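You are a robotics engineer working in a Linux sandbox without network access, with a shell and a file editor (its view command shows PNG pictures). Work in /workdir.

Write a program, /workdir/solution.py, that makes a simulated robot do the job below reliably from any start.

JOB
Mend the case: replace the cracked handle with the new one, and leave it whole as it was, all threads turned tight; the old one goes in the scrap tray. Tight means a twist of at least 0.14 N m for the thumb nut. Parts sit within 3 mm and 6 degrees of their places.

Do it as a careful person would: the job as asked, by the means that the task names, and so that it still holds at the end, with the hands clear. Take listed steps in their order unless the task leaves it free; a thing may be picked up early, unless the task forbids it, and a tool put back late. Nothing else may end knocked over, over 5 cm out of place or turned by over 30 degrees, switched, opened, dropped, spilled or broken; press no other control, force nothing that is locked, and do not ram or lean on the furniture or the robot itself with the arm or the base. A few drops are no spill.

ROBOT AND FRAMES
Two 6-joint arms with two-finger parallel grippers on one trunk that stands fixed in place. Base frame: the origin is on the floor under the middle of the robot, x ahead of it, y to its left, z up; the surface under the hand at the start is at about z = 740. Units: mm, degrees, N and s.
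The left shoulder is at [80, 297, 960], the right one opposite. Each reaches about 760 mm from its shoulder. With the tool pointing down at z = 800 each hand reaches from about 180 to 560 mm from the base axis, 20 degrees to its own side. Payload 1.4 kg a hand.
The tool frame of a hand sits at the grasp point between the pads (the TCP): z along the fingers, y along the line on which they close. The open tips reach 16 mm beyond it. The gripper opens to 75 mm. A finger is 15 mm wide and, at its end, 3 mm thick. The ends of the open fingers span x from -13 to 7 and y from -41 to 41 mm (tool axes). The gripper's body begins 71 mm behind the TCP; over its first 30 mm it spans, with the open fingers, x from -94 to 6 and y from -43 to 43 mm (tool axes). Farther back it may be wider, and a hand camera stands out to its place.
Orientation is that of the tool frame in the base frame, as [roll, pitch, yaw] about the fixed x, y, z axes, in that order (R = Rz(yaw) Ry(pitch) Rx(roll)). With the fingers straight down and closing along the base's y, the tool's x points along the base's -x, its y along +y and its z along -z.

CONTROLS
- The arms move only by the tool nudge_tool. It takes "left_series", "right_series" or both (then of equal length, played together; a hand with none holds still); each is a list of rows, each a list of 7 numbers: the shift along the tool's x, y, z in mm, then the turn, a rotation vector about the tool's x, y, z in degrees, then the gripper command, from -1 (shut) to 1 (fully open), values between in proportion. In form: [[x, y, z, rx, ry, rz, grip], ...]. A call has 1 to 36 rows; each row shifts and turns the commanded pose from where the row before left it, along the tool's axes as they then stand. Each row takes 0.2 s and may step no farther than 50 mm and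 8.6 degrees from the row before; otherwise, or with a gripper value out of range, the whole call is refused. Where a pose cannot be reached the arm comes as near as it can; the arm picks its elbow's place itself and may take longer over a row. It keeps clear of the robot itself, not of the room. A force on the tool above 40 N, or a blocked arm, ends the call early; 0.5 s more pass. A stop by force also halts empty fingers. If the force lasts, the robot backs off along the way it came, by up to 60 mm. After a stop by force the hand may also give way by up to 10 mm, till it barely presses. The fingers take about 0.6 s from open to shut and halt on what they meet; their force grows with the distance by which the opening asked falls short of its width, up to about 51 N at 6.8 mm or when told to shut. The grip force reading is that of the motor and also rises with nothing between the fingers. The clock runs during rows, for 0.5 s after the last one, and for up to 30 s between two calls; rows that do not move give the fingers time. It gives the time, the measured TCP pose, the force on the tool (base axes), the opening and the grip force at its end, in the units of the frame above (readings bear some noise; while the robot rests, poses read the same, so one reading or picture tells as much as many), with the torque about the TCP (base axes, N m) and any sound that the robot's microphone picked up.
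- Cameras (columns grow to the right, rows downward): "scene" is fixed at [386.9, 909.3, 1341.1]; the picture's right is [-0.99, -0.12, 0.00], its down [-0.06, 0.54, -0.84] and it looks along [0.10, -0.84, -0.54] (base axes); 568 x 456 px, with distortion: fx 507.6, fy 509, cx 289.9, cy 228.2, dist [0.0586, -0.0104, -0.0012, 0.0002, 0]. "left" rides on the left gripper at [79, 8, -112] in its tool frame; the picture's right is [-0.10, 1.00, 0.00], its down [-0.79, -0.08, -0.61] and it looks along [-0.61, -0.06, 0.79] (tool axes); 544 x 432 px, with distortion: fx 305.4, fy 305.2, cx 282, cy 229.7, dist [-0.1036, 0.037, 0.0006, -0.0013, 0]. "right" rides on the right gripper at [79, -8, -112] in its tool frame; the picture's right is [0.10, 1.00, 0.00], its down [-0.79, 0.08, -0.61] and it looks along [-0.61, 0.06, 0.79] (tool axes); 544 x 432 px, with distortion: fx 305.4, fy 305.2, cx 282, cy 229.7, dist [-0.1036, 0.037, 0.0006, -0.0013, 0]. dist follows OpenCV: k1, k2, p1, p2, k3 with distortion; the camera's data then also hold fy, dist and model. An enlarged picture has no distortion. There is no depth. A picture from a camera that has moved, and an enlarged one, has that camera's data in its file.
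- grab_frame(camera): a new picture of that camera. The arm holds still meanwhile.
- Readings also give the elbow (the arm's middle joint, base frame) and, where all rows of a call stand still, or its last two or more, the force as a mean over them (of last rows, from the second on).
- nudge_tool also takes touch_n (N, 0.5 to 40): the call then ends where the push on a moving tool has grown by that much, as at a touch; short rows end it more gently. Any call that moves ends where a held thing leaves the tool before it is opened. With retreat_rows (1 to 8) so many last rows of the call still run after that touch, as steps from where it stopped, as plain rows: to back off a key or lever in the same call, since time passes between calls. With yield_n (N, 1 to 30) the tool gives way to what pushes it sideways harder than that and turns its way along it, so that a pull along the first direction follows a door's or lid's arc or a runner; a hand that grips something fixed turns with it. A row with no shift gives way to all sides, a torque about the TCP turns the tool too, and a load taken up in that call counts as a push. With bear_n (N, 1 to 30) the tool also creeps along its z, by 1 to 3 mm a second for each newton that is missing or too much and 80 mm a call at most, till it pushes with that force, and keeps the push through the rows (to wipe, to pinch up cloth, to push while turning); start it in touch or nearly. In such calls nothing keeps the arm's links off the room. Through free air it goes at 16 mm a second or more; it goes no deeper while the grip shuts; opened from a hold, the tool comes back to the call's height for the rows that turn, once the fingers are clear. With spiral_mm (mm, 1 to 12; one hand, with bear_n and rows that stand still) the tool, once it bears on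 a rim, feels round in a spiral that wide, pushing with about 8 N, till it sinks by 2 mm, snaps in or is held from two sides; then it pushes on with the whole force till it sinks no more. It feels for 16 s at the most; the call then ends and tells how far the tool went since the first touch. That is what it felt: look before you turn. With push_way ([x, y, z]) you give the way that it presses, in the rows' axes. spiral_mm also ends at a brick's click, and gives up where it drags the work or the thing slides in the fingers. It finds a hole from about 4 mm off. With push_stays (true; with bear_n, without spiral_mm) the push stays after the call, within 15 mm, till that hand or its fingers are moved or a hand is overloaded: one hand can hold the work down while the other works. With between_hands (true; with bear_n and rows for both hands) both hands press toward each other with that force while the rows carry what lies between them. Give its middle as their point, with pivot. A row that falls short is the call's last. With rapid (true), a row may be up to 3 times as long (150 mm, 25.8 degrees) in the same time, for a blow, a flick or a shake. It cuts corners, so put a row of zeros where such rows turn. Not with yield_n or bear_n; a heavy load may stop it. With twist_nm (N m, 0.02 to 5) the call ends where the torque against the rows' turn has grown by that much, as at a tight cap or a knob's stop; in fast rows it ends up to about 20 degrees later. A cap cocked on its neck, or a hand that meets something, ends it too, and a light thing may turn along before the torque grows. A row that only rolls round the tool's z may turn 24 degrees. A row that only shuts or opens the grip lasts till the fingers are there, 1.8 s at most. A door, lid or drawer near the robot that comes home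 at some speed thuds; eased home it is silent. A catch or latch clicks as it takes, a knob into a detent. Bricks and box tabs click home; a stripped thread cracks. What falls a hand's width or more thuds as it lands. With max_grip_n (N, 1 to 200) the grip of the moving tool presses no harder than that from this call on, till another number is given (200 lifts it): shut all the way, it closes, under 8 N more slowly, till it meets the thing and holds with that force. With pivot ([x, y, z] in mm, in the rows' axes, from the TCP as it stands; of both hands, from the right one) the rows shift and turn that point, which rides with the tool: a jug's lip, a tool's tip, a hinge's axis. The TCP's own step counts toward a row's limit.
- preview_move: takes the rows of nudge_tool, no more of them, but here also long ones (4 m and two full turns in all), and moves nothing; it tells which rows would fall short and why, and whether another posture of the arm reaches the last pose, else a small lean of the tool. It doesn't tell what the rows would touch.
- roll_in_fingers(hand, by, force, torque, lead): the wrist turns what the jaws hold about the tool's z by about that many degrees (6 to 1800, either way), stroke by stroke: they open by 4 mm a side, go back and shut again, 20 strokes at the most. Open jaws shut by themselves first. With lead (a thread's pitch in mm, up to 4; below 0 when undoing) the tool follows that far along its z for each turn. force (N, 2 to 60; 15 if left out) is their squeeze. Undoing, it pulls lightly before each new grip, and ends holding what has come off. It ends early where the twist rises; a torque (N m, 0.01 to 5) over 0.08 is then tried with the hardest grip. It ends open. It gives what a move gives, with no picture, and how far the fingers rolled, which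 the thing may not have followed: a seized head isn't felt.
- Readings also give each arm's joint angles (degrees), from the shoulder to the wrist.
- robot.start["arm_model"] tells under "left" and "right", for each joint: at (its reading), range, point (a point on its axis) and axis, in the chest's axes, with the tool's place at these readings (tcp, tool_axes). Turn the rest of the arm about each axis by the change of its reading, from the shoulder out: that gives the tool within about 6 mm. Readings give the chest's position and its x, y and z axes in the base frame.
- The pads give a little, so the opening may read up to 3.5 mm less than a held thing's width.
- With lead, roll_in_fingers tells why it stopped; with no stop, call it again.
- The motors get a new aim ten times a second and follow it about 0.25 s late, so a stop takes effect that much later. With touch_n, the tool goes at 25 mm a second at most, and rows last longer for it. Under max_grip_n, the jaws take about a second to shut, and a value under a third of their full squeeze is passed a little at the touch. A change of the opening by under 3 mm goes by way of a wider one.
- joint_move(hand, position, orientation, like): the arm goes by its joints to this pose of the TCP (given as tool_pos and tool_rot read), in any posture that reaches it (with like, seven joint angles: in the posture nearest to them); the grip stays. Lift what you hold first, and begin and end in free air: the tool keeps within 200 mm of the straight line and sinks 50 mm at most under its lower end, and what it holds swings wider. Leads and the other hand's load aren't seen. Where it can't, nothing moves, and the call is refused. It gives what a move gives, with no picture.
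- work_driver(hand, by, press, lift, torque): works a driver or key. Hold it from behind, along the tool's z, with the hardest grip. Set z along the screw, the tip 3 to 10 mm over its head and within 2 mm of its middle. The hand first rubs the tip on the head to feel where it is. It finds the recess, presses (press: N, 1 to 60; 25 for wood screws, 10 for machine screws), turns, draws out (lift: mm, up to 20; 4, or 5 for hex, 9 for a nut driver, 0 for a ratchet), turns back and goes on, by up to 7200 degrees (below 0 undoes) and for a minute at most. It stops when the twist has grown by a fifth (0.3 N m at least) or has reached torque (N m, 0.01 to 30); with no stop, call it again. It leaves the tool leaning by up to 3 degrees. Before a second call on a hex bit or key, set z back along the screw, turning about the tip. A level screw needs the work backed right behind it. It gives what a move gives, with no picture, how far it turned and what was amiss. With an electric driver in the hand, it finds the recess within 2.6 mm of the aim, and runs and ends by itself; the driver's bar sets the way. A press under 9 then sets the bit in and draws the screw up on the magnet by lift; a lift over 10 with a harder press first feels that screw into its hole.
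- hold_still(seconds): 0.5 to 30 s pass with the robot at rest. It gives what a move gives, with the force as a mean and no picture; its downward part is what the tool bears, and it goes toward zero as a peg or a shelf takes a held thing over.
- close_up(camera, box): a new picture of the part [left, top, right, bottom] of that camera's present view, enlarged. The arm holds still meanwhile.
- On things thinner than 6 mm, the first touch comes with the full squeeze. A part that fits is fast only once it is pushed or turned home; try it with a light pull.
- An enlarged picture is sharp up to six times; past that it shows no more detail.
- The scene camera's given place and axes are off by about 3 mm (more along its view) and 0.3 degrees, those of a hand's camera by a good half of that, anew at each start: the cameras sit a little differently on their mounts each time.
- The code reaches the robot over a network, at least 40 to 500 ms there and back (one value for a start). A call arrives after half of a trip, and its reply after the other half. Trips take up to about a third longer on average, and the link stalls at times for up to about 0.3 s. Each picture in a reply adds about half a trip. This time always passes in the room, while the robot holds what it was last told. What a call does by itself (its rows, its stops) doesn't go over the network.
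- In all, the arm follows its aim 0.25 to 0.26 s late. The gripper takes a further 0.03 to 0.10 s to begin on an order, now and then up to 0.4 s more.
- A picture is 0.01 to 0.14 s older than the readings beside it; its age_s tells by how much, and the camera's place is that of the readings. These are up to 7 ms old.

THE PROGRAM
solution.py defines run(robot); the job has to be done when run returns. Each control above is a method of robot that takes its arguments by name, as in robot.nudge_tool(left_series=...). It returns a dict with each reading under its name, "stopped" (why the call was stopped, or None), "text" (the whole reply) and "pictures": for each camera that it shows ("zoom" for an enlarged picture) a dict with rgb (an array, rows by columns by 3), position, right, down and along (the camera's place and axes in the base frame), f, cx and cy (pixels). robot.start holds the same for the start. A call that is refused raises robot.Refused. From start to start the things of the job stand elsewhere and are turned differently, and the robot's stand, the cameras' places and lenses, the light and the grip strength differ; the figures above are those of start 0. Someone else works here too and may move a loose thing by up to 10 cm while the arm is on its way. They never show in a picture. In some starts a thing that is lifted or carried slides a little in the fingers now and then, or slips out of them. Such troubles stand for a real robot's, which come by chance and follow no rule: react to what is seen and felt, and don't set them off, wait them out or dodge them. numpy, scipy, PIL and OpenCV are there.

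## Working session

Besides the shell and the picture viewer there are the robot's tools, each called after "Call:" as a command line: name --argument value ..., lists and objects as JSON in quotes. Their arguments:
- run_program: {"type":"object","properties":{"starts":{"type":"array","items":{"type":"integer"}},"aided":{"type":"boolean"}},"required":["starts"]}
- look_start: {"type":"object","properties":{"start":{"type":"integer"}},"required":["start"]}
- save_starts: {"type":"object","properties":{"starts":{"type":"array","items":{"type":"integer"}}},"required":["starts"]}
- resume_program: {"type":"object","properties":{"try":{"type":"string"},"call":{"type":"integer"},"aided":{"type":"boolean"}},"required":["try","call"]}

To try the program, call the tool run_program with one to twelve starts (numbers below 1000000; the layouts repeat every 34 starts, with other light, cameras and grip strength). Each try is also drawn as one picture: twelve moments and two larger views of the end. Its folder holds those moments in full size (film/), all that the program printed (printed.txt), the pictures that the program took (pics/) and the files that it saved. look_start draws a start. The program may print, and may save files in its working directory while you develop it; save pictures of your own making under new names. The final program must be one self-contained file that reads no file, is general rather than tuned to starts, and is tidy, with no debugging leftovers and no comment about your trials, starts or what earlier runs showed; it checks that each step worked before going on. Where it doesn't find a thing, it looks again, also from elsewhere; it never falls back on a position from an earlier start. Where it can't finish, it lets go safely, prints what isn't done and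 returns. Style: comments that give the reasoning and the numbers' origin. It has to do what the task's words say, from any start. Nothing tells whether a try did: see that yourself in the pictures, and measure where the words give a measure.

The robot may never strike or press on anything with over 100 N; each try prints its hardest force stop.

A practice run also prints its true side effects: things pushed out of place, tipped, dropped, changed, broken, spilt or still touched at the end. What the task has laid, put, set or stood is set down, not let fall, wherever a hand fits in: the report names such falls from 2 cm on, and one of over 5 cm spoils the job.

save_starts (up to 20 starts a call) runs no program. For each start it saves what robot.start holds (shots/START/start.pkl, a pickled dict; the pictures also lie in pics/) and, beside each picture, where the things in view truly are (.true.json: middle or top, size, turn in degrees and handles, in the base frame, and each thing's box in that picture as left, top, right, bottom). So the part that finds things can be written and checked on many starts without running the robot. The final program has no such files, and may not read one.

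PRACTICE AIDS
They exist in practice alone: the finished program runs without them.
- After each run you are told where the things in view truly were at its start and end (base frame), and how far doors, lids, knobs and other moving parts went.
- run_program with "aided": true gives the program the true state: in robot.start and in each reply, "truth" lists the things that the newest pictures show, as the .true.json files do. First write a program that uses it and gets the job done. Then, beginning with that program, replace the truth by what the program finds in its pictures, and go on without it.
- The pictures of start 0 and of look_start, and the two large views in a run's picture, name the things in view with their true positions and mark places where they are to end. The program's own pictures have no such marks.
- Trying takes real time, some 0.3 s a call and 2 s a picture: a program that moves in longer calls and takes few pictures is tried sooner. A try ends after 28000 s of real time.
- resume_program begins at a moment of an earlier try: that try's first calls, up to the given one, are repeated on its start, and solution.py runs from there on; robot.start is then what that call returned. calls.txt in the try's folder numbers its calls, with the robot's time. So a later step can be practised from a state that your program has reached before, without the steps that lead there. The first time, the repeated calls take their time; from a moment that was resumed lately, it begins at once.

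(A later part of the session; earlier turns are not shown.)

```bash
cd /workdir && grep -E '^(>>|==)' runs/017_start37/trace.txt | cut -c1-260 | grep -v -E '>> (undo|screw)' | head -120
```

```text
== mark 8 call 8
>> plan left thumb nut left (10, np.float64(-126.74159424152981), 200)
>> pull 14 0.03333122638052899 18.6
>> pull 14 0.001927191621774682 19.0
>> pull 14 8.98216149402177 18.9
>> nut held [ 2.95  0.15 19.1 ] [-43.97 101.9   24.13] [('th', [420.0, 102.0, 871.0], -153.0, 2), ('th', [465.0, -100.0, 853.0], -90.0, 0)]
>> parked [-40.93  98.86   0.85] [('th', [423.0, 99.0, 847.0], -154.0, 0), ('th', [465.0, -100.0, 853.0], -90.0, 0)]
== mark 7 call 85
>> plan right thumb nut right (10, np.float64(-71.89065398585483), 200)
>> plan right thumb nut right (10, np.float64(-73.29832645612854), 200)
>> pull 14 -0.0033179104150171668 18.3
>> pull 14 0.0467958160216817 18.8
>> pull 14 7.640525746127093 18.9
>> nut held [ 1.33  0.15 19.49] [-43.29 -95.21  28.14] [('th', [423.0, 99.0, 847.0], -154.0, 0), ('th', [421.0, -95.0, 875.0], -157.0, 1)]
>> parked [ -42.35 -100.23    0.78] [('th', [423.0, 99.0, 847.0], -154.0, 0), ('th', [422.0, -101.0, 847.0], -158.0, 0)]
== mark 6 call 165
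>> seek find_tray [ 423.36 -232.13  740.  ] 1.8928102767253139 1.0
>> plan cracked handle right 0 15 -5
>> took 14.8 [('ha', [391.0, 186.0, 765.0], -173.0, 0), ('cr', [465.0, 0.0, 865.0], -90.0, 0)]
>> lifted 14.8 [('ha', [391.0, 186.0, 765.0], -173.0, 0), ('cr', [464.0, 0.0, 892.0], -90.0, 0)]
>> carried 14.8 [('ha', [391.0, 186.0, 765.0], -173.0, 0), ('cr', [417.0, -241.0, 890.0], -179.0, 1)]
>> tray again [-2.69 -0.48  0.  ] 0.5595238095238095
>> down [ 422.47 -231.94  742.76] [('ha', [391.0, 186.0, 765.0], -173.0, 0), ('cr', [415.0, -245.0, 769.0], -180.0, 0)]
>> in tray [-0.42  0.41  0.  ] 0.6534653465346535 [('ha', [391.0, 186.0, 765.0], -173.0, 0), ('cr', [415.0, -245.0, 769.0], -180.0, 0)]
== mark 5 call 188
>> seek find_new_handle [383.48 197.96 740.  ] 9.130697312536464 1.0
>> plan new handle left 0 10 0
>> refit [382.73 197.13 740.  ] 9.10939966649794 0.5673076923076923
>> refit [381.85 198.08 740.  ] 9.07834427820011 0.6237623762376238
>> took 14.3 [('ha', [390.0, 181.0, 765.0], -174.0, 0), ('cr', [415.0, -245.0, 769.0], -180.0, 0)]
>> lifted 14.2 [('ha', [387.0, 183.0, 888.0], -173.0, 5), ('cr', [415.0, -245.0, 769.0], -180.0, 0)]
>> carried 14.2 [('ha', [460.0, 5.0, 891.0], 90.0, 4), ('cr', [415.0, -245.0, 769.0], -180.0, 0)]
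>> held [-3.83 -4.23 -2.77  2.6  -0.23 -1.21 -2.26] [0.28 0.11 0.18 0.23 0.12 0.08 0.39] 92 [np.int64(1), np.int64(2)] [('ha', [461.0, 4.0, 893.0], 90.0, 5), ('cr', [415.0, -245.0, 769.0], -180.0, 0)]
>> held [ 1.36  0.15  1.26 -0.53 -0.06  0.4  -0.62] [0.26 0.13 0.19 0.25 0.12 0.08 0.38] 88 [0, np.int64(2)] [('ha', [469.0, -9.0, 893.0], 90.0, 6), ('cr', [415.0, -245.0, 769.0], -180.0, 0)]
>> above [-1.64  1.64 12.01 -2.15  1.64 12.97] [('ha', [458.0, 1.0, 877.0], 90.0, 2), ('cr', [415.0, -245.0, 769.0], -180.0, 0)]
>> held [ 0.41 -2.31 -0.37  3.7  -0.53  0.13 -0.87] [0.33 0.11 0.19 0.21 0.11 0.09 0.46] 82 [np.int64(1), np.int64(2)] [('ha', [458.0, 1.0, 877.0], 90.0, 2), ('cr', [415.0, -245.0, 769.0], -180.0, 0)]
>> pressed [-5.37  1.25 12.61 -5.13  1.24 10.76] [('ha', [458.0, 1.0, 877.0], 90.0, 2), ('cr', [415.0, -245.0, 769.0], -180.0, 0)]
>> held [-0.6  -0.1   0.15 -0.08  0.95 -0.38 -1.53] [0.27 0.12 0.21 0.24 0.13 0.12 0.44] 79 [np.int64(1), np.int64(2)] [('ha', [464.0, 0.0, 874.0], 90.0, 2), ('cr', [415.0, -245.0, 769.0], -180.0, 0)]
>> pressed [0.58 0.35 8.21 1.   0.34 9.04] [('ha', [464.0, 0.0, 874.0], 90.0, 2), ('cr', [415.0, -245.0, 769.0], -180.0, 0)]
>> held [ 0.89 -1.06 -2.55 -7.04  1.43 -0.28 -0.45] [2.4  0.2  0.47 0.36 0.29 0.12 2.37] 27 [0, np.int64(2)] [('ha', [485.0, -15.0, 866.0], 91.0, 5), ('cr', [415.0, -245.0, 769.0], -180.0, 0)]
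>> pressed [ 38.76 -21.    28.57  41.29 -22.35   5.45] [('ha', [485.0, -15.0, 866.0], 91.0, 5), ('cr', [415.0, -245.0, 769.0], -180.0, 0)]
>> held [-0.54  1.69  7.91 -2.9   4.6   0.6   2.33] [0.28 0.13 0.2  0.26 0.15 0.1  0.69] 97 [0, np.int64(2)] [('ha', [480.0, -14.0, 881.0], 91.0, 3), ('cr', [415.0, -245.0, 769.0], -180.0, 0)]
>> pressed [19.83 -2.22 23.12 20.35 -2.44 13.71] [('ha', [480.0, -14.0, 881.0], 91.0, 3), ('cr', [415.0, -245.0, 769.0], -180.0, 0)]
>> held [0.63 0.05 0.28 0.06 0.1  0.02 2.84] [0.31 0.13 0.19 0.24 0.13 0.1  0.49] 85 [0, np.int64(2)] [('ha', [447.0, -8.0, 866.0], 92.0, 2), ('cr', [415.0, -245.0, 769.0], -180.0, 0)]
>> pressed [-38.01   5.72   4.4  -40.56   5.7    3.69] [('ha', [447.0, -8.0, 866.0], 92.0, 2), ('cr', [415.0, -245.0, 769.0], -180.0, 0)]
>> held [-1.04 -0.41 -2.93 -0.66  0.39 -0.28 -0.97] [0.29 0.12 0.2  0.22 0.1  0.09 0.47] 85 [np.int64(1), np.int64(2)] [('ha', [443.0, -5.0, 878.0], 92.0, 9), ('cr', [415.0, -245.0, 769.0], -180.0, 0)]
>> held [ 3.14 -0.   -0.84 -0.02 -0.31  0.06  1.59] [0.26 0.12 0.21 0.22 0.11 0.09 0.45] 92 [np.int64(1), np.int64(2)] [('ha', [468.0, -22.0, 884.0], 92.0, 9), ('cr', [415.0, -245.0, 769.0], -180.0, 0)]
>> above [-11.59 -10.35  32.28 -13.94 -12.12   5.83] [('ha', [468.0, -22.0, 884.0], 92.0, 9), ('cr', [415.0, -245.0, 769.0], -180.0, 0)]
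>> held [ 0.15 -0.04  0.04  0.01  0.17  0.09  1.71] [0.25 0.12 0.21 0.23 0.11 0.08 0.43] 91 [np.int64(1), np.int64(2)] [('ha', [470.0, -25.0, 881.0], 92.0, 9), ('cr', [415.0, -245.0, 769.0], -180.0, 0)]
>> pressed [ -9.04 -13.17  29.93 -11.41 -15.08   2.42] [('ha', [470.0, -25.0, 881.0], 92.0, 9), ('cr', [415.0, -245.0, 769.0], -180.0, 0)]
>> held [ 1.39 -0.23 -0.22 -0.24  0.81  0.38  2.88] [0.24 0.13 0.2  0.24 0.12 0.09 0.46] 89 [np.int64(1), np.int64(2)] [('ha', [472.0, -25.0, 882.0], 92.0, 9), ('cr', [415.0, -245.0, 769.0], -180.0, 0)]
>> pressed [ -8.79 -13.35  32.41 -11.14 -15.72   1.85] [('ha', [472.0, -25.0, 882.0], 92.0, 9), ('cr', [415.0, -245.0, 769.0], -180.0, 0)]
>> held [ 0.91 -0.2  -0.18 -0.56  0.27  0.06  0.62] [0.24 0.15 0.19 0.28 0.13 0.09 1.46] 89 [np.int64(1), np.int64(2)] [('ha', [472.0, -24.0, 884.0], 92.0, 10), ('cr', [415.0, -245.0, 769.0], -180.0, 0)]
>> pressed [-10.47 -13.17  36.65 -10.92 -16.31   1.35] [('ha', [472.0, -24.0, 884.0], 92.0, 10), ('cr', [415.0, -245.0, 769.0], -180.0, 0)]
>> held [ 0.94 -0.24 -0.01 -0.35  0.29  0.15  0.43] [0.26 0.17 0.21 0.31 0.15 0.09 1.49] 87 [np.int64(1), np.int64(2)] [('ha', [474.0, -24.0, 886.0], 92.0, 11), ('cr', [415.0, -245.0, 769.0], -180.0, 0)]
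>> pressed [-10.26 -12.96  41.19 -10.64 -16.88   1.81] [('ha', [474.0, -24.0, 886.0], 92.0, 11), ('cr', [415.0, -245.0, 769.0], -180.0, 0)]
>> held [ 0.76 -0.11 -0.21  0.03  0.35  0.18  0.3 ] [0.26 0.19 0.2  0.35 0.14 0.12 1.27] 81 [np.int64(1), np.int64(2)] [('ha', [475.0, -23.0, 888.0], 92.0, 12), ('cr', [415.0, -245.0, 769.0], -180.0, 0)]
>> pressed [ -9.09 -12.36  45.41 -10.36 -17.     2.62] [('ha', [475.0, -23.0, 888.0], 92.0, 12), ('cr', [415.0, -245.0, 769.0], -180.0, 0)]
>> held [-0.4  -0.06 -0.74 -0.16  0.78 -0.04 -0.32] [0.35 0.16 0.16 0.3  0.09 0.09 2.24] 76 [0, np.int64(2)] [('ha', [480.0, -10.0, 912.0], 94.0, 27), ('cr', [415.0, -245.0, 769.0], -180.0, 0)]
>> held [-5.84  0.54  2.15 -0.21 -0.02 -0.39 -0.44] [0.33 0.12 0.24 0.25 0.16 0.1  0.68] 85 [np.int64(1), np.int64(2)] [('ha', [538.0, 18.0, 880.0], 93.0, 11), ('cr', [415.0, -245.0, 769.0], -180.0, 0)]
>> above [60.17 27.54 28.89 56.14 25.59  1.35] [('ha', [538.0, 18.0, 880.0], 93.0, 11), ('cr', [415.0, -245.0, 769.0], -180.0, 0)]
>> held [-0.04 -0.12  1.9  -0.19  0.06 -0.54  1.16] [0.33 0.13 0.24 0.26 0.18 0.11 0.51] 94 [np.int64(1), np.int64(2)] [('ha', [539.0, 17.0, 878.0], 93.0, 11), ('cr', [415.0, -245.0, 769.0], -180.0, 0)]
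>> pressed [60.16 26.73 27.93 57.87 24.95  1.44] [('ha', [539.0, 17.0, 878.0], 93.0, 11), ('cr', [415.0, -245.0, 769.0], -180.0, 0)]
>> held [-1.46 -0.08  0.44  0.74  4.75  0.08 -0.75] [0.28 0.19 0.26 0.31 0.18 0.09 0.47] 98 [np.int64(1), np.int64(2)] [('ha', [502.0, -13.0, 870.0], 92.0, 12), ('cr', [415.0, -245.0, 769.0], -180.0, 0)]
>> pressed [22.92 -0.65  9.47 23.49 -0.74  3.47] [('ha', [502.0, -13.0, 870.0], 92.0, 12), ('cr', [415.0, -245.0, 769.0], -180.0, 0)]
>> held [ 1.42 -0.46 -0.34  0.86  0.18  0.03  0.28] [0.28 0.24 0.2  0.41 0.14 0.08 0.56] 96 [np.int64(1), np.int64(2)] [('ha', [500.0, -17.0, 866.0], 91.0, 1), ('cr', [415.0, -245.0, 769.0], -180.0, 0)]
>> pressed [15.   -4.02  3.58 17.4  -4.06  0.23] [('ha', [500.0, -17.0, 866.0], 91.0, 1), ('cr', [415.0, -245.0, 769.0], -180.0, 0)]
>> held [-0.03  0.23  0.17 -0.36  0.17  0.03  0.58] [0.28 0.21 0.2  0.35 0.13 0.09 0.48] 92 [np.int64(1), np.int64(2)] [('ha', [500.0, -17.0, 865.0], 91.0, 1), ('cr', [415.0, -245.0, 769.0], -180.0, 0)]
>> pressed [15.49 -4.31  1.58 17.35 -4.33  0.46] [('ha', [500.0, -17.0, 865.0], 91.0, 1), ('cr', [415.0, -245.0, 769.0], -180.0, 0)]
>> seated [16.11 -2.96  0.    0.    0.    0.56] 0.8596491228070176 [('ha', [499.0, -18.0, 865.0], 91.0, 3), ('cr', [415.0, -245.0, 769.0], -180.0, 0)]
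== mark 4 call 277
>> plan left thumb nut left (10, np.float64(-128.79873410126888), 200)
>> plan left thumb nut left (10, np.float64(-128.78442376569683), 200)
== LOST the left thumb nut is not where it should be
>> plan left thumb nut left (10, np.float64(-128.79093868440447), 200)
>> plan left thumb nut left (10, np.float64(-128.79680343015315), 200)
>> nut held [ 2.76 -0.04 20.18] [-1.47 98.68 29.24] [('th', [479.0, 85.0, 876.0], -44.0, 1), ('th', [426.0, -117.0, 847.0], -153.0, 0)]
>> over [ -0.76 100.51  16.91] [('th', [480.0, 88.0, 864.0], -43.0, 1), ('th', [426.0, -117.0, 847.0], -153.0, 0)]
>> pull 14 0.11189595821574727 19.0
>> tighten True 2.193513296480587 0.6294379629802282 18.7 [('th', [479.0, 87.0, 853.0], -70.0, 0), ('th', [426.0, -116.0, 847.0], -153.0, 0)]
== mark 3 call 366
>> plan right thumb nut right (10, np.float64(-78.5126668002661), 200)
>> plan right thumb nut right (10, np.float64(-78.39236690193573), 200)
== LOST the right thumb nut is not where it should be
>> plan right thumb nut right (10, np.float64(-78.39925271423391), 200)
>> plan right thumb nut right (10, np.float64(-78.40469862212112), 200)
>> nut held [ 0.71  0.09 18.65] [  2.06 -98.84  30.08] [('th', [479.0, 87.0, 853.0], -70.0, 0), ('th', [487.0, -112.0, 877.0], -53.0, 0)]
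>> over [  -0.44 -100.27   18.36] [('th', [479.0, 87.0, 853.0], -70.0, 0), ('th', [484.0, -113.0, 866.0], -52.0, 0)]
>> pull 14 0.1665705260405943 18.6
>> tighten True 6.433734086244569 0.10268673480891 18.8 [('th', [479.0, 87.0, 853.0], -70.0, 0), ('th', [484.0, -113.0, 853.0], -81.0, 0)]
== mark 2 call 453
>> plan left thumb nut left (10, np.float64(-129.33137028692428), 200)
>> tighten True 0.5125587378599361 0.30192550921681605 18.5 [('th', [479.0, 87.0, 853.0], -71.0, 0), ('th', [484.0, -113.0, 853.0], -81.0, 0)]
== mark 1 call 467
```

View /workdir/runs/017_start37/film.png

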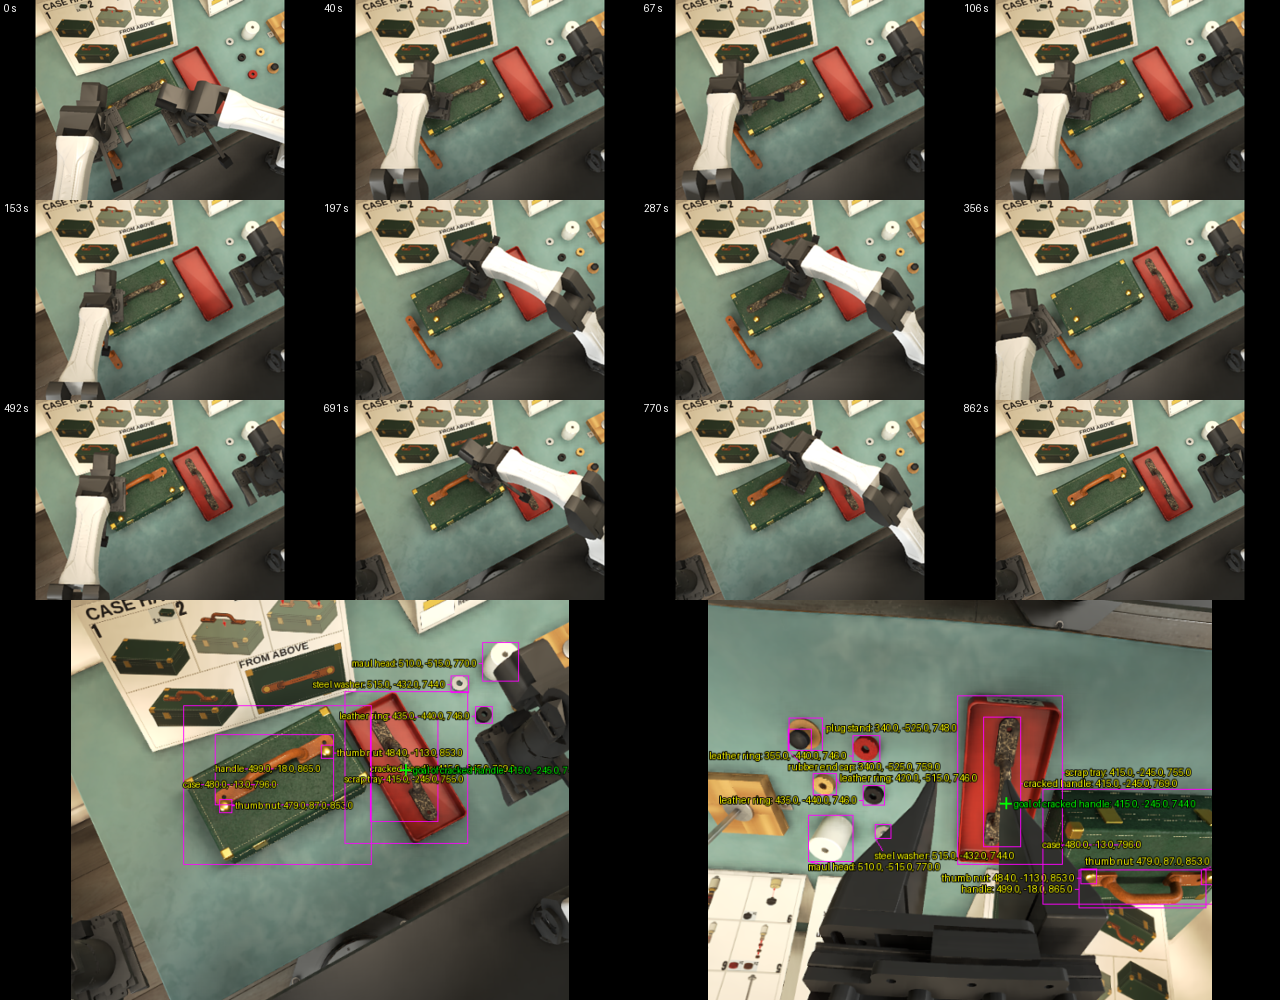

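```bash
cd /workdir && awk '/>> carried/{c++} c==2' runs/017_start37/trace.txt | cut -c1-250 | head -75
```

```text
>> carried 14.2 [('ha', [460.0, 5.0, 891.0], 90.0, 4), ('cr', [415.0, -245.0, 769.0], -180.0, 0)]
#206 nudge_ r  t 377.6 [324.9, -110.9, 1010.6] [-178.0, 26.6, -145.0] F [-1.9, -2.5, -2.0] M -0.03 gap 74.5 0.0  
#207 pic l
   seams 39 False [39, 39, 0, 0] 0 [463.59  14.41   2.05] [ 0.09  0.   -0.25  0.22 -0.01  0.1 ]
#208 pic r
   seams 79 True [79, 79, 80, 80] 0 [463.35  14.19   1.97] [ 0.08 -0.55 -0.03 -0.15  0.03 -0.17]
>> held [-3.83 -4.23 -2.77  2.6  -0.23 -1.21 -2.26] [0.28 0.11 0.18 0.23 0.12 0.08 0.39] 92 [np.int64(1), np.int64(2)] [('ha', [461.0, 4.0, 893.0], 90.0, 5), ('cr', [415.0, -245.0, 769.0], -180.0, 0)]
#209 nudge_ l  t 380.7 [466.7, -18.8, 906.0] [176.9, 15.1, 88.8] F [-3.4, 3.4, -1.1] M 0.01 gap 14.2 50.9  
#210 pic l
   seams NONE [19, 19, 19, 19]
#211 pic r
   seams 77 True [77, 77, 77, 77] 0 [463.27  14.09   1.94] [ 0.1  -0.44 -0.01 -0.13  0.02 -0.14]
>> held [ 1.36  0.15  1.26 -0.53 -0.06  0.4  -0.62] [0.26 0.13 0.19 0.25 0.12 0.08 0.38] 88 [0, np.int64(2)] [('ha', [469.0, -9.0, 893.0], 90.0, 6), ('cr', [415.0, -245.0, 769.0], -180.0, 0)]
#212 nudge_ l  t 383.9 [458.9, -11.6, 892.6] [179.4, 12.8, 89.5] F [-8.2, 5.6, -3.5] M 0.01 gap 14.2 50.3  
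#213 nudge_ l  t 385.1 [461.2, -12.8, 893.2] [179.0, 13.2, 89.5] F [5.8, -4.4, 2.3] M 0.13 gap 14.2 51.6  
#214 nudge_ l  t 386.2 [457.2, -9.9, 893.9] [179.8, 12.6, 89.6] F [2.6, -2.4, 0.3] M 0.03 gap 14.2 50.9  
#215 nudge_ l  t 387.4 [453.1, -6.1, 894.7] [-179.7, 12.1, 89.3] F [7.9, -6.5, 1.4] M 0.02 gap 14.2 51.3  
#216 nudge_ l  t 388.5 [457.7, -9.1, 901.2] [178.8, 13.1, 89.0] F [-2.6, 1.5, -1.0] M 0.01 gap 14.2 51.1  
#217 nudge_ l  t 389.7 [457.3, -8.5, 892.7] [179.4, 12.8, 89.5] F [2.3, -2.4, 0.9] M -0.03 gap 14.2 50.8  
>> above [-1.64  1.64 12.01 -2.15  1.64 12.97] [('ha', [458.0, 1.0, 877.0], 90.0, 2), ('cr', [415.0, -245.0, 769.0], -180.0, 0)]
#218 nudge_ l  t 390.8 [456.3, -9.1, 892.5] [179.1, 13.0, 89.3] F [8.3, -6.5, 2.7] M -0.07 gap 14.2 51.1  
#219 pic l
   seams 37 False [37, 37, 0, 0] 0 [463.27  14.06   1.94] [-1.8  -0.06 -0.46  0.21  0.33 -0.24]
#220 pic r
   seams 81 True [81, 81, 81, 80] 0 [463.22  14.01   1.92] [ 0.03 -0.34 -0.01 -0.09 -0.01 -0.1 ]
>> held [ 0.41 -2.31 -0.37  3.7  -0.53  0.13 -0.87] [0.33 0.11 0.19 0.21 0.11 0.09 0.46] 82 [np.int64(1), np.int64(2)] [('ha', [458.0, 1.0, 877.0], 90.0, 2), ('cr', [415.0, -245.0, 769.0], -180.0, 0)]
>> pressed [-5.37  1.25 12.61 -5.13  1.24 10.76] [('ha', [458.0, 1.0, 877.0], 90.0, 2), ('cr', [415.0, -245.0, 769.0], -180.0, 0)]
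#221 nudge_ l  t 394.1 [464.1, -10.2, 889.4] [178.9, 13.2, 89.6] F [-2.7, 1.8, -1.2] M 0.02 gap 14.2 50.8  
#222 pic l
   seams 38 False [38, 38, 0, 0] 0 [463.25  13.95   1.92] [-2.64 -0.09 -0.9   0.2   0.44 -0.21]
#223 pic r
   seams 77 True [77, 77, 77, 77] 0 [463.21  13.91   1.91] [ 0.04 -0.25 -0.06 -0.08 -0.01 -0.09]
>> held [-0.6  -0.1   0.15 -0.08  0.95 -0.38 -1.53] [0.27 0.12 0.21 0.24 0.13 0.12 0.44] 79 [np.int64(1), np.int64(2)] [('ha', [464.0, 0.0, 874.0], 90.0, 2), ('cr', [415.0, -245.0, 769.0], -180.0, 0)]
>> pressed [0.58 0.35 8.21 1.   0.34 9.04] [('ha', [464.0, 0.0, 874.0], 90.0, 2), ('cr', [415.0, -245.0, 769.0], -180.0, 0)]
#224 nudge_ l  t 397.9 [500.8, -37.2, 904.4] [172.2, 21.5, 88.7] F [-22.1, 17.7, -0.1] M 0.02 gap 14.2 50.9  
#225 pic l
   seams NONE [29, 29, 29, 29]
#226 pic r
   seams 19 True [0, 0, 0, 19] 7 [458.23   2.33   3.13] [ 0.61  2.3   0.98  0.06 -0.4  -0.  ]
>> held [ 0.89 -1.06 -2.55 -7.04  1.43 -0.28 -0.45] [2.4  0.2  0.47 0.36 0.29 0.12 2.37] 27 [0, np.int64(2)] [('ha', [485.0, -15.0, 866.0], 91.0, 5), ('cr', [415.0, -245.0, 769.0], -180.0, 0)]
>> pressed [ 38.76 -21.    28.57  41.29 -22.35   5.45] [('ha', [485.0, -15.0, 866.0], 91.0, 5), ('cr', [415.0, -245.0, 769.0], -180.0, 0)]
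#227 nudge_ l  t 405.3 [475.6, -25.6, 897.7] [168.8, 22.0, 87.5] F [5.7, -3.5, 1.5] M -0.19 gap 14.2 51.3  
#228 pic l
   seams NONE [29, 29, 29, 0]
#229 pic r
   seams 25 True [25, 25, 25, 25] 1 [455.56  -0.23   3.13] [ 0.05  0.1   0.05  0.03 -0.03  0.  ]
>> held [-0.54  1.69  7.91 -2.9   4.6   0.6   2.33] [0.28 0.13 0.2  0.26 0.15 0.1  0.69] 97 [0, np.int64(2)] [('ha', [480.0, -14.0, 881.0], 91.0, 3), ('cr', [415.0, -245.0, 769.0], -180.0, 0)]
>> pressed [19.83 -2.22 23.12 20.35 -2.44 13.71] [('ha', [480.0, -14.0, 881.0], 91.0, 3), ('cr', [415.0, -245.0, 769.0], -180.0, 0)]
#230 nudge_ l  t 409.9 [443.6, -19.4, 882.1] [172.6, 19.9, 89.6] F [3.2, -2.5, -2.1] M 0.02 gap 14.2 50.7  
#231 pic l
   seams NONE [33, 33, 33, 0]
#232 pic r
   seams 89 True [0, 0, 0, 0, 89] 0 [481.33   0.84   3.15] [ 0.    0.   -0.12 -0.03 -0.02 -0.  ]
>> held [0.63 0.05 0.28 0.06 0.1  0.02 2.84] [0.31 0.13 0.19 0.24 0.13 0.1  0.49] 85 [0, np.int64(2)] [('ha', [447.0, -8.0, 866.0], 92.0, 2), ('cr', [415.0, -245.0, 769.0], -180.0, 0)]
>> pressed [-38.01   5.72   4.4  -40.56   5.7    3.69] [('ha', [447.0, -8.0, 866.0], 92.0, 2), ('cr', [415.0, -245.0, 769.0], -180.0, 0)]
#233 nudge_ l  t 414.1 [442.6, -20.6, 880.4] [172.5, 19.8, 89.4] F [2.6, -1.2, 2.2] M -0.01 gap 14.2 51.2  
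#234 nudge_ l  t 415.6 [438.1, -15.8, 896.2] [162.8, 25.8, 86.7] F [4.1, -2.9, 1.9] M 0.0 gap 14.2 51.4  
#235 pic l
   seams 35 False [35, 35, 0, 0] 0 [481.07   0.86   3.1 ] [ 0.26  0.01 -0.24  0.19  0.02  0.06]
#236 pic r
   seams 90 True [90, 90, 91, 91] 0 [481.2    0.88   3.11] [-0.16 -0.01 -0.15 -0.04 -0.02 -0.01]
>> held [-1.04 -0.41 -2.93 -0.66  0.39 -0.28 -0.97] [0.29 0.12 0.2  0.22 0.1  0.09 0.47] 85 [np.int64(1), np.int64(2)] [('ha', [443.0, -5.0, 878.0], 92.0, 9), ('cr', [415.0, -245.0, 769.0], -180.0, 0)]
#237 nudge_ l  t 419.8 [465.7, -28.9, 901.0] [165.0, 26.8, 87.1] F [-8.7, 3.8, -2.5] M 0.14 gap 14.2 50.7  
#238 pic l
   seams 35 False [35, 35, 0, 0] 0 [481.26   0.95   3.21] [-1.38 -0.08  0.24  0.02  0.25 -0.13]
#239 pic r
   seams 87 True [87, 87, 87, 87] 0 [481.26   0.93   3.21] [-0.    0.02 -0.09 -0.05 -0.04  0.01]
>> held [ 3.14 -0.   -0.84 -0.02 -0.31  0.06  1.59] [0.26 0.12 0.21 0.22 0.11 0.09 0.45] 92 [np.int64(1), np.int64(2)] [('ha', [468.0, -22.0, 884.0], 92.0, 9), ('cr', [415.0, -245.0, 769.0], -180.0, 0)]
>> above [-11.59 -10.35  32.28 -13.94 -12.12   5.83] [('ha', [468.0, -22.0, 884.0], 92.0, 9), ('cr', [415.0, -245.0, 769.0], -180.0, 0)]
#240 nudge_ l  t 423.2 [468.6, -31.5, 898.1] [164.7, 27.2, 86.9] F [-2.1, -0.3, 1.9] M 0.16 gap 14.2 51.6  
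#241 pic l
   seams 36 False [36, 36, 0, 0] 0 [481.26   0.93   3.21] [-1.59 -0.09  0.38 -0.    0.27 -0.16]
#242 pic r
   seams 83 True [83, 83, 83, 83] 0 [481.27   0.93   3.21] [-0.01  0.01 -0.02 -0.05 -0.02  0.02]
>> held [ 0.15 -0.04  0.04  0.01  0.17  0.09  1.71] [0.25 0.12 0.21 0.23 0.11 0.08 0.43] 91 [np.int64(1), np.int64(2)] [('ha', [470.0, -25.0, 881.0], 92.0, 9), ('cr', [415.0, -245.0, 769.0], -180.0, 0)]
```

```bash
cd /workdir && for s in 41 35 46; do echo == $s; grep -E '^(>>|==)' runs/017_start$s/trace.txt | sed -E "s/, \('cr'[^)]*\)//; s/np.(int|float)64//g" | cut -c1-200 | grep -E '>> (above|pressed|seated|in tray|tray again|tighten|lifted|carried|plan new|plan cr|refit)|LOST'; done
```

```text
== 41
>> plan cracked handle right 0 5 0
>> lifted 14.7 [('ha', [438.0, 227.0, 765.0], -16.0, 0)]
>> carried 14.7 [('ha', [438.0, 227.0, 765.0], -16.0, 0)]
>> tray again [-2.38  0.23  0.  ] 0.5238095238095238
>> in tray [-1.91  0.51  0.  ] 0.7254901960784313 [('ha', [438.0, 227.0, 765.0], -16.0, 0)]
>> plan new handle left 0 10 5
>> refit [439.21 221.98 740.  ] -17.155760814545356 0.7281553398058253
>> refit [438.63 223.12 740.  ] -17.049282039804506 0.74
>> lifted 14.8 [('ha', [438.0, 228.0, 888.0], -16.0, 1)]
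>> carried 14.8 [('ha', [415.0, -47.0, 895.0], -89.0, 1)]
>> above [ 0.82  1.01 15.92 -0.22  1.   15.66] [('ha', [413.0, -50.0, 881.0], -90.0, 1)]
>> pressed [-2.6  -0.13 13.34 -2.71 -0.13 12.18] [('ha', [413.0, -50.0, 878.0], -90.0, 1)]
>> pressed [-2.44 -0.07 13.34 -2.56 -0.07 12.09] [('ha', [413.0, -50.0, 878.0], -90.0, 1)]
>> pressed [ 0.31 -0.71 11.7  -0.21 -0.71 11.13] [('ha', [415.0, -51.0, 876.0], -90.0, 1)]
>> pressed [ 0.53 -0.98  9.09  0.07 -0.98  8.67] [('ha', [416.0, -51.0, 873.0], -90.0, 1)]
>> pressed [ 0.15 -0.42  0.52  0.82 -0.42  0.47] [('ha', [416.0, -50.0, 865.0], -90.0, 1)]
>> seated [ 0.46 -0.32  0.    0.    0.    0.15] 0.9741379310344828 [('ha', [416.0, -50.0, 865.0], -90.0, 0)]
>> tighten True 6.708669335549433 0.39895668490645964 18.4 [('th', [415.0, 51.0, 853.0], -86.0, 0), ('th', [376.0, -147.0, 847.0], -155.0, 0)]
>> tighten True 4.349733341180118 0.2967303114991715 18.6 [('th', [415.0, 50.0, 853.0], -86.0, 0), ('th', [415.0, -150.0, 853.0], -75.0, 0)]
>> tighten True 7.263700456775535 0.5169812980566402 18.3 [('th', [415.0, 50.0, 853.0], -87.0, 0), ('th', [415.0, -150.0, 853.0], -75.0, 0)]
== 35
>> plan cracked handle left 0 5 -5
>> lifted 14.8 [('ha', [385.0, 408.0, 765.0], -11.0, 0)]
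>> carried 14.8 [('ha', [385.0, 408.0, 765.0], -11.0, 0)]
>> tray again [-2.36 -0.09  0.  ] 0.5238095238095238
>> in tray [-6.17 -0.63  0.  ] 0.7156862745098039 [('ha', [385.0, 408.0, 765.0], -11.0, 0)]
>> plan new handle left 0 5 0
>> refit [377.62 412.6  740.  ] -10.196954358647917 0.7788461538461539
>> refit [376.86 412.49 740.  ] -10.206005542332754 0.7766990291262136
>> lifted 14.5 [('ha', [383.0, 405.0, 889.0], -11.0, 1)]
>> carried 14.5 [('ha', [419.0, 156.0, 896.0], 90.0, 0)]
>> above [ 0.73 -0.73 15.2   0.79 -0.73 15.39] [('ha', [417.0, 149.0, 882.0], 90.0, 1)]
>> pressed [ 0.63 -0.8  11.   -0.58 -0.79 11.21] [('ha', [415.0, 150.0, 876.0], 90.0, 1)]
>> pressed [-0.43 -0.7  10.3  -0.4  -0.7  10.06] [('ha', [415.0, 150.0, 875.0], 90.0, 1)]
>> pressed [ 0.36 -0.03  9.72  0.68 -0.03  9.65] [('ha', [416.0, 151.0, 874.0], 90.0, 1)]
>> pressed [0.72 0.19 0.51 0.96 0.19 0.6 ] [('ha', [416.0, 151.0, 865.0], 90.0, 1)]
>> seated [0.37 0.3  0.   0.   0.   0.73] 0.9224137931034483 [('ha', [416.0, 151.0, 865.0], 90.0, 0)]
>> tighten True 1.3024409465647535 0.4014122555859423 18.5 [('th', [415.0, 251.0, 853.0], -81.0, 0), ('th', [372.0, 53.0, 847.0], -160.0, 0)]
>> tighten True 2.9059543349181816 0.32038521393056296 18.7 [('th', [415.0, 251.0, 853.0], -81.0, 0), ('th', [415.0, 51.0, 853.0], -77.0, 0)]
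>> tighten True 0.8183795949473716 0.0011425319869529105 18.3 [('th', [415.0, 251.0, 853.0], -82.0, 0), ('th', [415.0, 51.0, 853.0], -77.0, 0)]
== 46
>> plan cracked handle right 0 35 -5
>> lifted 14.5 [('ha', [516.0, 292.0, 765.0], -8.0, 0)]
>> carried 14.5 [('ha', [516.0, 292.0, 765.0], -8.0, 0)]
>> tray again [-3.97 -1.15  0.  ] 0.42857142857142855
>> in tray [3.66 2.89 0.  ] 0.46464646464646464 [('ha', [516.0, 292.0, 765.0], -8.0, 0)]
>> plan new handle left 0 10 5
>> refit [507.62 299.3  740.  ] -7.5849650388316405 0.7450980392156863
>> refit [506.14 299.16 740.  ] -7.595769819796279 0.7
>> lifted 14.6 [('ha', [514.0, 291.0, 890.0], -9.0, 1)]
>> carried 14.6 [('ha', [509.0, 58.0, 881.0], -89.0, 3)]
>> above [ 16.36 -10.43  23.    17.12 -10.52  17.05] [('ha', [529.0, 42.0, 884.0], -90.0, 3)]
>> pressed [ 3.04 -3.34 13.14  3.98 -3.34 12.5 ] [('ha', [519.0, 48.0, 877.0], -90.0, 0)]
>> pressed [ 1.24 -2.56 13.47  2.97 -2.57 12.61] [('ha', [518.0, 49.0, 877.0], -90.0, 0)]
>> pressed [-1.98  1.35  7.51  0.08  1.33  9.56] [('ha', [515.0, 51.0, 874.0], -90.0, 1)]
>> pressed [-0.32  1.19  0.33 -0.77  1.19  0.96] [('ha', [515.0, 51.0, 865.0], -89.0, 1)]
>> seated [-1.21  0.7   0.    0.    0.    0.85] 0.7327586206896551 [('ha', [515.0, 51.0, 865.0], -89.0, 0)]
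>> tighten True 0.9182262590294199 0.3976319220441171 19.1 [('th', [515.0, 151.0, 853.0], -80.0, 0), ('th', [474.0, -50.0, 847.0], -84.0, 0)]
>> tighten False 44.33959286699747 14.219497501317994 18.3 [('th', [515.0, 150.0, 853.0], -80.0, 0), ('th', [516.0, -50.0, 853.0], -3.0, 0)]
>> tighten True 38.270946772299965 0.24145729357804013 18.7 [('th', [515.0, 150.0, 853.0], -80.0, 0), ('th', [516.0, -50.0, 853.0], -37.0, 0)]
>> tighten True 0.8318037373057585 0.2972368382823998 18.8 [('th', [515.0, 150.0, 853.0], -81.0, 0), ('th', [516.0, -50.0, 853.0], -37.0, 0)]
```

```bash
cd /workdir && cat > t20.py <<'E'
import pickle,sys,numpy as np
np.set_printoptions(suppress=True, precision=1, linewidth=220)
L=pickle.load(open(f'runs/{sys.argv[1]}/log.pkl','rb'))
for i in range(int(sys.argv[2]),int(sys.argv[3])):
    n,k,r=L[i]
    if n!='nudge_tool': continue
    h='left' if 'left_series' in k else 'right'
    rows=np.array(k[h+'_series'])
    print(i,h[0],len(rows),'sum',rows[:,:6].sum(0),'pos',np.array(r[h+'_tool_pos']),np.array(r[h+'_tool_rot']),'q',np.array(r[h+'_joint angles'])[[0,1,3,4,5,6]],'F',r[h+'_ft_force'],r['stopped'] or '')
E
python t20.py 017_start37 200 245; python - <<'E'
import pickle
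L=pickle.load(open('/workdir/runs/017_start37/log.pkl','rb'))
print(L[224][2]['text'])
print(L[0][2]['arm_model']['left'])
E
```

```text
200 l 2 sum [ 0.5 -2.1  3.   0.3 -0.1 -0. ] pos [384.4 181.8 778.9] [-179.1   13.2 -173.1] q [ 19.2  28.4 117.5  21.8  94.9  25.5] F [-0.1, 4.6, 3.7] 
201 l 2 sum [-1.5 -3.4 -3.5  0.6 -0.2  0. ] pos [383.7 181.9 777.3] [-179.4   13.2 -173.1] q [ 19.4  28.7 117.5  21.7  95.2  25.7] F [-0.4, 4.3, 2.5] 
202 l 1 sum [0. 0. 0. 0. 0. 0.] pos [385.  171.7 777.3] [-178.    13.8 -173.8] q [ 20.5  28.7 117.6  20.5  94.4  25.9] F [-0.9, -0.1, 0.8] 
203 l 11 sum [ -26.7   -1.1 -118.7   -0.8    0.1    0.6] pos [383.1 173.7 894.2] [-178.3   13.3 -173.6] q [ 20.3  15.8 105.4  46.2  94.4  26. ] F [-0.8, 0.5, -1.3] 
204 l 1 sum [-1.9 -0.3 -7.6  0.   0.   0. ] pos [382.5 173.1 901.2] [-178.4   13.1 -173.7] q [ 20.4  15.5 104.2  47.8  94.4  26.1] F [0.5, 0.9, -2.0] 
205 l 20 sum [-146.2  -80.5   34.7   18.7   -0.3   95.2] pos [455.6  -5.9 905.8] [177.   12.6  88.6] q [ 38.9  54.2  41.4  74.3  81.9 -51.4] F [-7.1, 5.5, -2.4] 
206 r 6 sum [-124.4  181.     5.1   -8.3  -31.6  -34. ] pos [ 324.9 -110.9 1010.6] [-178.    26.6 -145. ] q [ 36.7  -3.1 102.   54.5  92.7   1.5] F [-1.9, -2.5, -2.0] 
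209 l 2 sum [-2.7  3.1  9.9  2.3 -0.3 -1.4] pos [466.7 -18.8 906. ] [176.9  15.1  88.8] q [ 38.6  60.1  30.2  77.9  80.  -51.2] F [-3.4, 3.4, -1.1] 
212 l 3 sum [ 7.4 -4.7  5.6  1.4  1.4 -0.3] pos [458.9 -11.6 892.6] [179.4  12.8  89.5] q [ 38.7  60.7  31.9  78.9  80.4 -51.1] F [-8.2, 5.6, -3.5] 
213 l 2 sum [ 0.6 -0.1 -2.7 -0.3 -0.2  0.2] pos [461.2 -12.8 893.2] [179.   13.2  89.5] q [ 38.6  61.   31.2  78.8  80.3 -51.1] F [5.8, -4.4, 2.3] 
214 l 2 sum [ 1.4 -1.7 -2.6 -0.   0.1  0.2] pos [457.2  -9.9 893.9] [179.8  12.6  89.6] q [ 38.6  60.3  32.5  79.2  80.3 -51.1] F [2.6, -2.4, 0.3] 
215 l 2 sum [-0.3  1.1 -1.5 -0.6 -0.3  0.2] pos [453.1  -6.1 894.7] [-179.7   12.1   89.3] q [ 38.6  58.8  35.1  78.8  80.3 -51.5] F [7.9, -6.5, 1.4] 
216 l 2 sum [-2.6  4.1 -0.3 -1.  -0.6  0. ] pos [457.7  -9.1 901.2] [178.8  13.1  89. ] q [ 38.5  58.4  34.5  78.1  80.4 -51.5] F [-2.6, 1.5, -1.0] 
217 l 2 sum [ 0.3  0.7  3.4  0.   0.  -0.2] pos [457.3  -8.5 892.7] [179.4  12.8  89.5] q [ 38.5  58.6  36.1  76.9  80.3 -51.3] F [2.3, -2.4, 0.9] 
218 l 2 sum [ 1.2 -0.1  5.4  0.   0.   0. ] pos [456.3  -9.1 892.5] [179.1  13.   89.3] q [ 38.6  57.5  38.2  75.5  80.3 -51.2] F [8.3, -6.5, 2.7] 
221 l 4 sum [-0.9  7.2  1.8 -0.   0.  -0.1] pos [464.1 -10.2 889.4] [178.9  13.2  89.6] q [ 38.2  60.5  33.1  77.3  80.3 -51.3] F [-2.7, 1.8, -1.2] 
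224 l 6 sum [ 2.6  0.1 11.3  3.  -0.3 -0.8] pos [500.8 -37.2 904.4] [172.2  21.5  88.7] q [ 37.1  64.7  22.8  73.2  77.5 -50.6] F [-22.1, 17.7, -0.1] 
227 l 22 sum [ 15.3 -39.4  -2.   -0.1  -0.   -0.6] pos [475.6 -25.6 897.7] [168.8  22.   87.5] q [ 38.3  45.9  60.1  51.7  79.4 -49.9] F [5.7, -3.5, 1.5] 
230 l 10 sum [  0.3 -18.8   0.7  -0.   -0.   -0.1] pos [443.6 -19.4 882.1] [172.6  19.9  89.6] q [ 40.   42.8  68.1  50.4  79.7 -47.3] F [3.2, -2.5, -2.1] 
233 l 4 sum [ 1.6  0.2  6.9 -0.5  0.3  0.9] pos [442.6 -20.6 880.4] [172.5  19.8  89.4] q [ 40.2  42.8  68.5  50.1  79.9 -47.4] F [2.6, -1.2, 2.2] 
234 l 4 sum [ -4.4   0.4 -16.7  -8.8  -7.    0.5] pos [438.1 -15.8 896.2] [162.8  25.8  86.7] q [ 40.6  30.8  87.6  32.1  81.2 -46.4] F [4.1, -2.9, 1.9] 
237 l 8 sum [-9.4 41.6  6.5 -0.7 -0.3  0.7] pos [465.7 -28.9 901. ] [165.   26.8  87.1] q [ 38.9  38.3  74.1  39.3  78.5 -47.5] F [-8.7, 3.8, -2.5] 
240 l 5 sum [ 4.1 -1.7 11.2  0.   0.   0. ] pos [468.6 -31.5 898.1] [164.7  27.2  86.9] q [ 38.8  38.9  74.   38.3  78.2 -47.5] F [-2.1, -0.3, 1.9] 
243 l 9 sum [10.1 13.1 -1.8  0.4 -0.1  1. ] pos [471.2 -30.  898.8] [166.2  28.8  86.8] q [ 37.7  39.4  72.9  39.3  75.5 -48.3] F [-3.0, -2.6, 2.1] 
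clock: 397.9
left_tool_pos: [500.8, -37.2, 904.4]
left_tool_rot: [172.2, 21.5, 88.7]
left_ft_force: [-22.1, 17.7, -0.1]
left_moment: [-1.15, -1.07, 0.02]
left_finger_gap: 14.2
left_finger_force: 50.9
left_joint angles: [37.1, 64.7, 0.0, 22.8, 73.2, 77.5, -50.6]
left_elbow: [266.9, 143.1, 1074.4]
right_tool_pos: [325.1, -110.3, 1011.0]
right_tool_rot: [-178.0, 26.7, -145.0]
right_ft_force: [-0.9, -1.2, -0.7]
right_moment: [-0.03, 0.0, 0.03]
right_finger_gap: 74.5
right_finger_force: 0.1
right_joint angles: [36.8, -3.0, 0.0, 101.8, 54.5, 92.8, 1.6]
right_elbow: [65.6, -297.1, 1224.0]
left joints allow a turn about the tool's z of: [60.0, 0.0]
chest position: [-0.2, 0.3, 959.9]
chest axes: [[1.0, 0.0, 0.0003], [0.0, 1.0, -0.0002], [-0.0003, 0.0002, 1.0]]
{'at': [30.6, 14.99, 0.0, 82.76, 81.29, 89.6, 30.53], 'range': [[-148.0, 173.0], [-88.0, 118.0], [0.0, 0.0], [2.0, 175.0], [-88.0, 88.0], [2.0, 178.0], [-118.0, 118.0]], 'point': [[60.0, 300.0, -40.9], [77.2, 289.8, 0.0], [77.2, 289.8, 0.0], [136.0, 255.0, 255.0], [351.9, 127.3, 281.4], [387.0, 106.6, 208.1], [353.3, 126.2, 172.2]], 'axis': [[0.0, 0.0, -1.0], [0.5091, 0.8607, 0.0], [0.0, 0.0, 0.0], [0.5091, 0.8607, 0.0], [0.5091, 0.8607, 0.0], [0.8606, -0.509, 0.0168], [-0.0108, 0.0146, 0.9998]], 'slides': [False, False, False, False, False, False, False], 'tcp': [310.8, 124.3, 40.7], 'tool_axes': [[-0.9999, 0.0012, -0.0109], [0.0013, 0.9999, -0.0146], [0.0108, -0.0146, -0.9998]]}
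```

```bash
cd /workdir && grep -n -B14 '>> above' runs/017_start46/trace.txt | cut -c1-200 | head -40; 
```

```text
346->> carried 14.6 [('ha', [509.0, 58.0, 881.0], -89.0, 3), ('cr', [470.0, -192.0, 769.0], -180.0, 0)]
347-#223 nudge_ r  t 370.6 [370.5, -52.9, 1017.9] [176.6, 28.7, -146.2] F [-2.8, -2.7, -1.7] M 0.05 gap 74.5 0.0  
348-#224 pic l
349-   seams 41 False [41, 41, 0, 0] 0 [511.41  57.75   1.16] [-0.02 -0.   -1.32  0.15  0.01 -0.02]
350-#225 pic r
351-   seams 75 True [75, 75, 75, 75] 0 [511.61  57.59   1.26] [ 0.01  0.12  0.06  0.09 -0.04 -0.09]
352->> held [-1.52 -1.08 -1.41  1.07 -0.95 -0.21 -2.38] [0.31 0.11 0.21 0.24 0.12 0.09 0.49] 80 [np.int64(1), np.int64(2)] [('ha', [516.0, 55.0, 895.0], -89.0, 1), ('cr', [470.0, -192.0, 769.0], -180.
353-#226 nudge_ l  t 373.3 [517.5, 47.6, 903.1] [174.2, 12.2, 92.4] F [-5.6, 3.4, -2.1] M 0.02 gap 14.6 58.4  
354-#227 pic l
355-   seams 40 False [40, 40, 0, 0] 0 [511.71  57.39   1.23] [-0.17 -0.01 -1.49  0.11  0.02  0.01]
356-#228 pic r
357-   seams 72 True [72, 72, 72, 72] 0 [511.77  57.37   1.26] [ 0.03  0.08  0.06  0.07 -0.03 -0.06]
358->> held [-0.67  0.13  1.22  0.45  0.49  0.1  -2.47] [0.3  0.11 0.2  0.22 0.14 0.08 0.51] 87 [np.int64(1), np.int64(2)] [('ha', [519.0, 50.0, 881.0], -89.0, 1), ('cr', [470.0, -192.0, 769.0], -180.
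359-#229 nudge_ l  t 375.8 [527.9, 40.4, 906.9] [172.1, 14.2, 91.6] F [-6.5, 2.2, -3.0] M 0.01 gap 14.6 57.7  
360:>> above [ 16.36 -10.43  23.    17.12 -10.52  17.05] [('ha', [529.0, 42.0, 884.0], -90.0, 3), ('cr', [470.0, -192.0, 769.0], -180.0, 0)]
```

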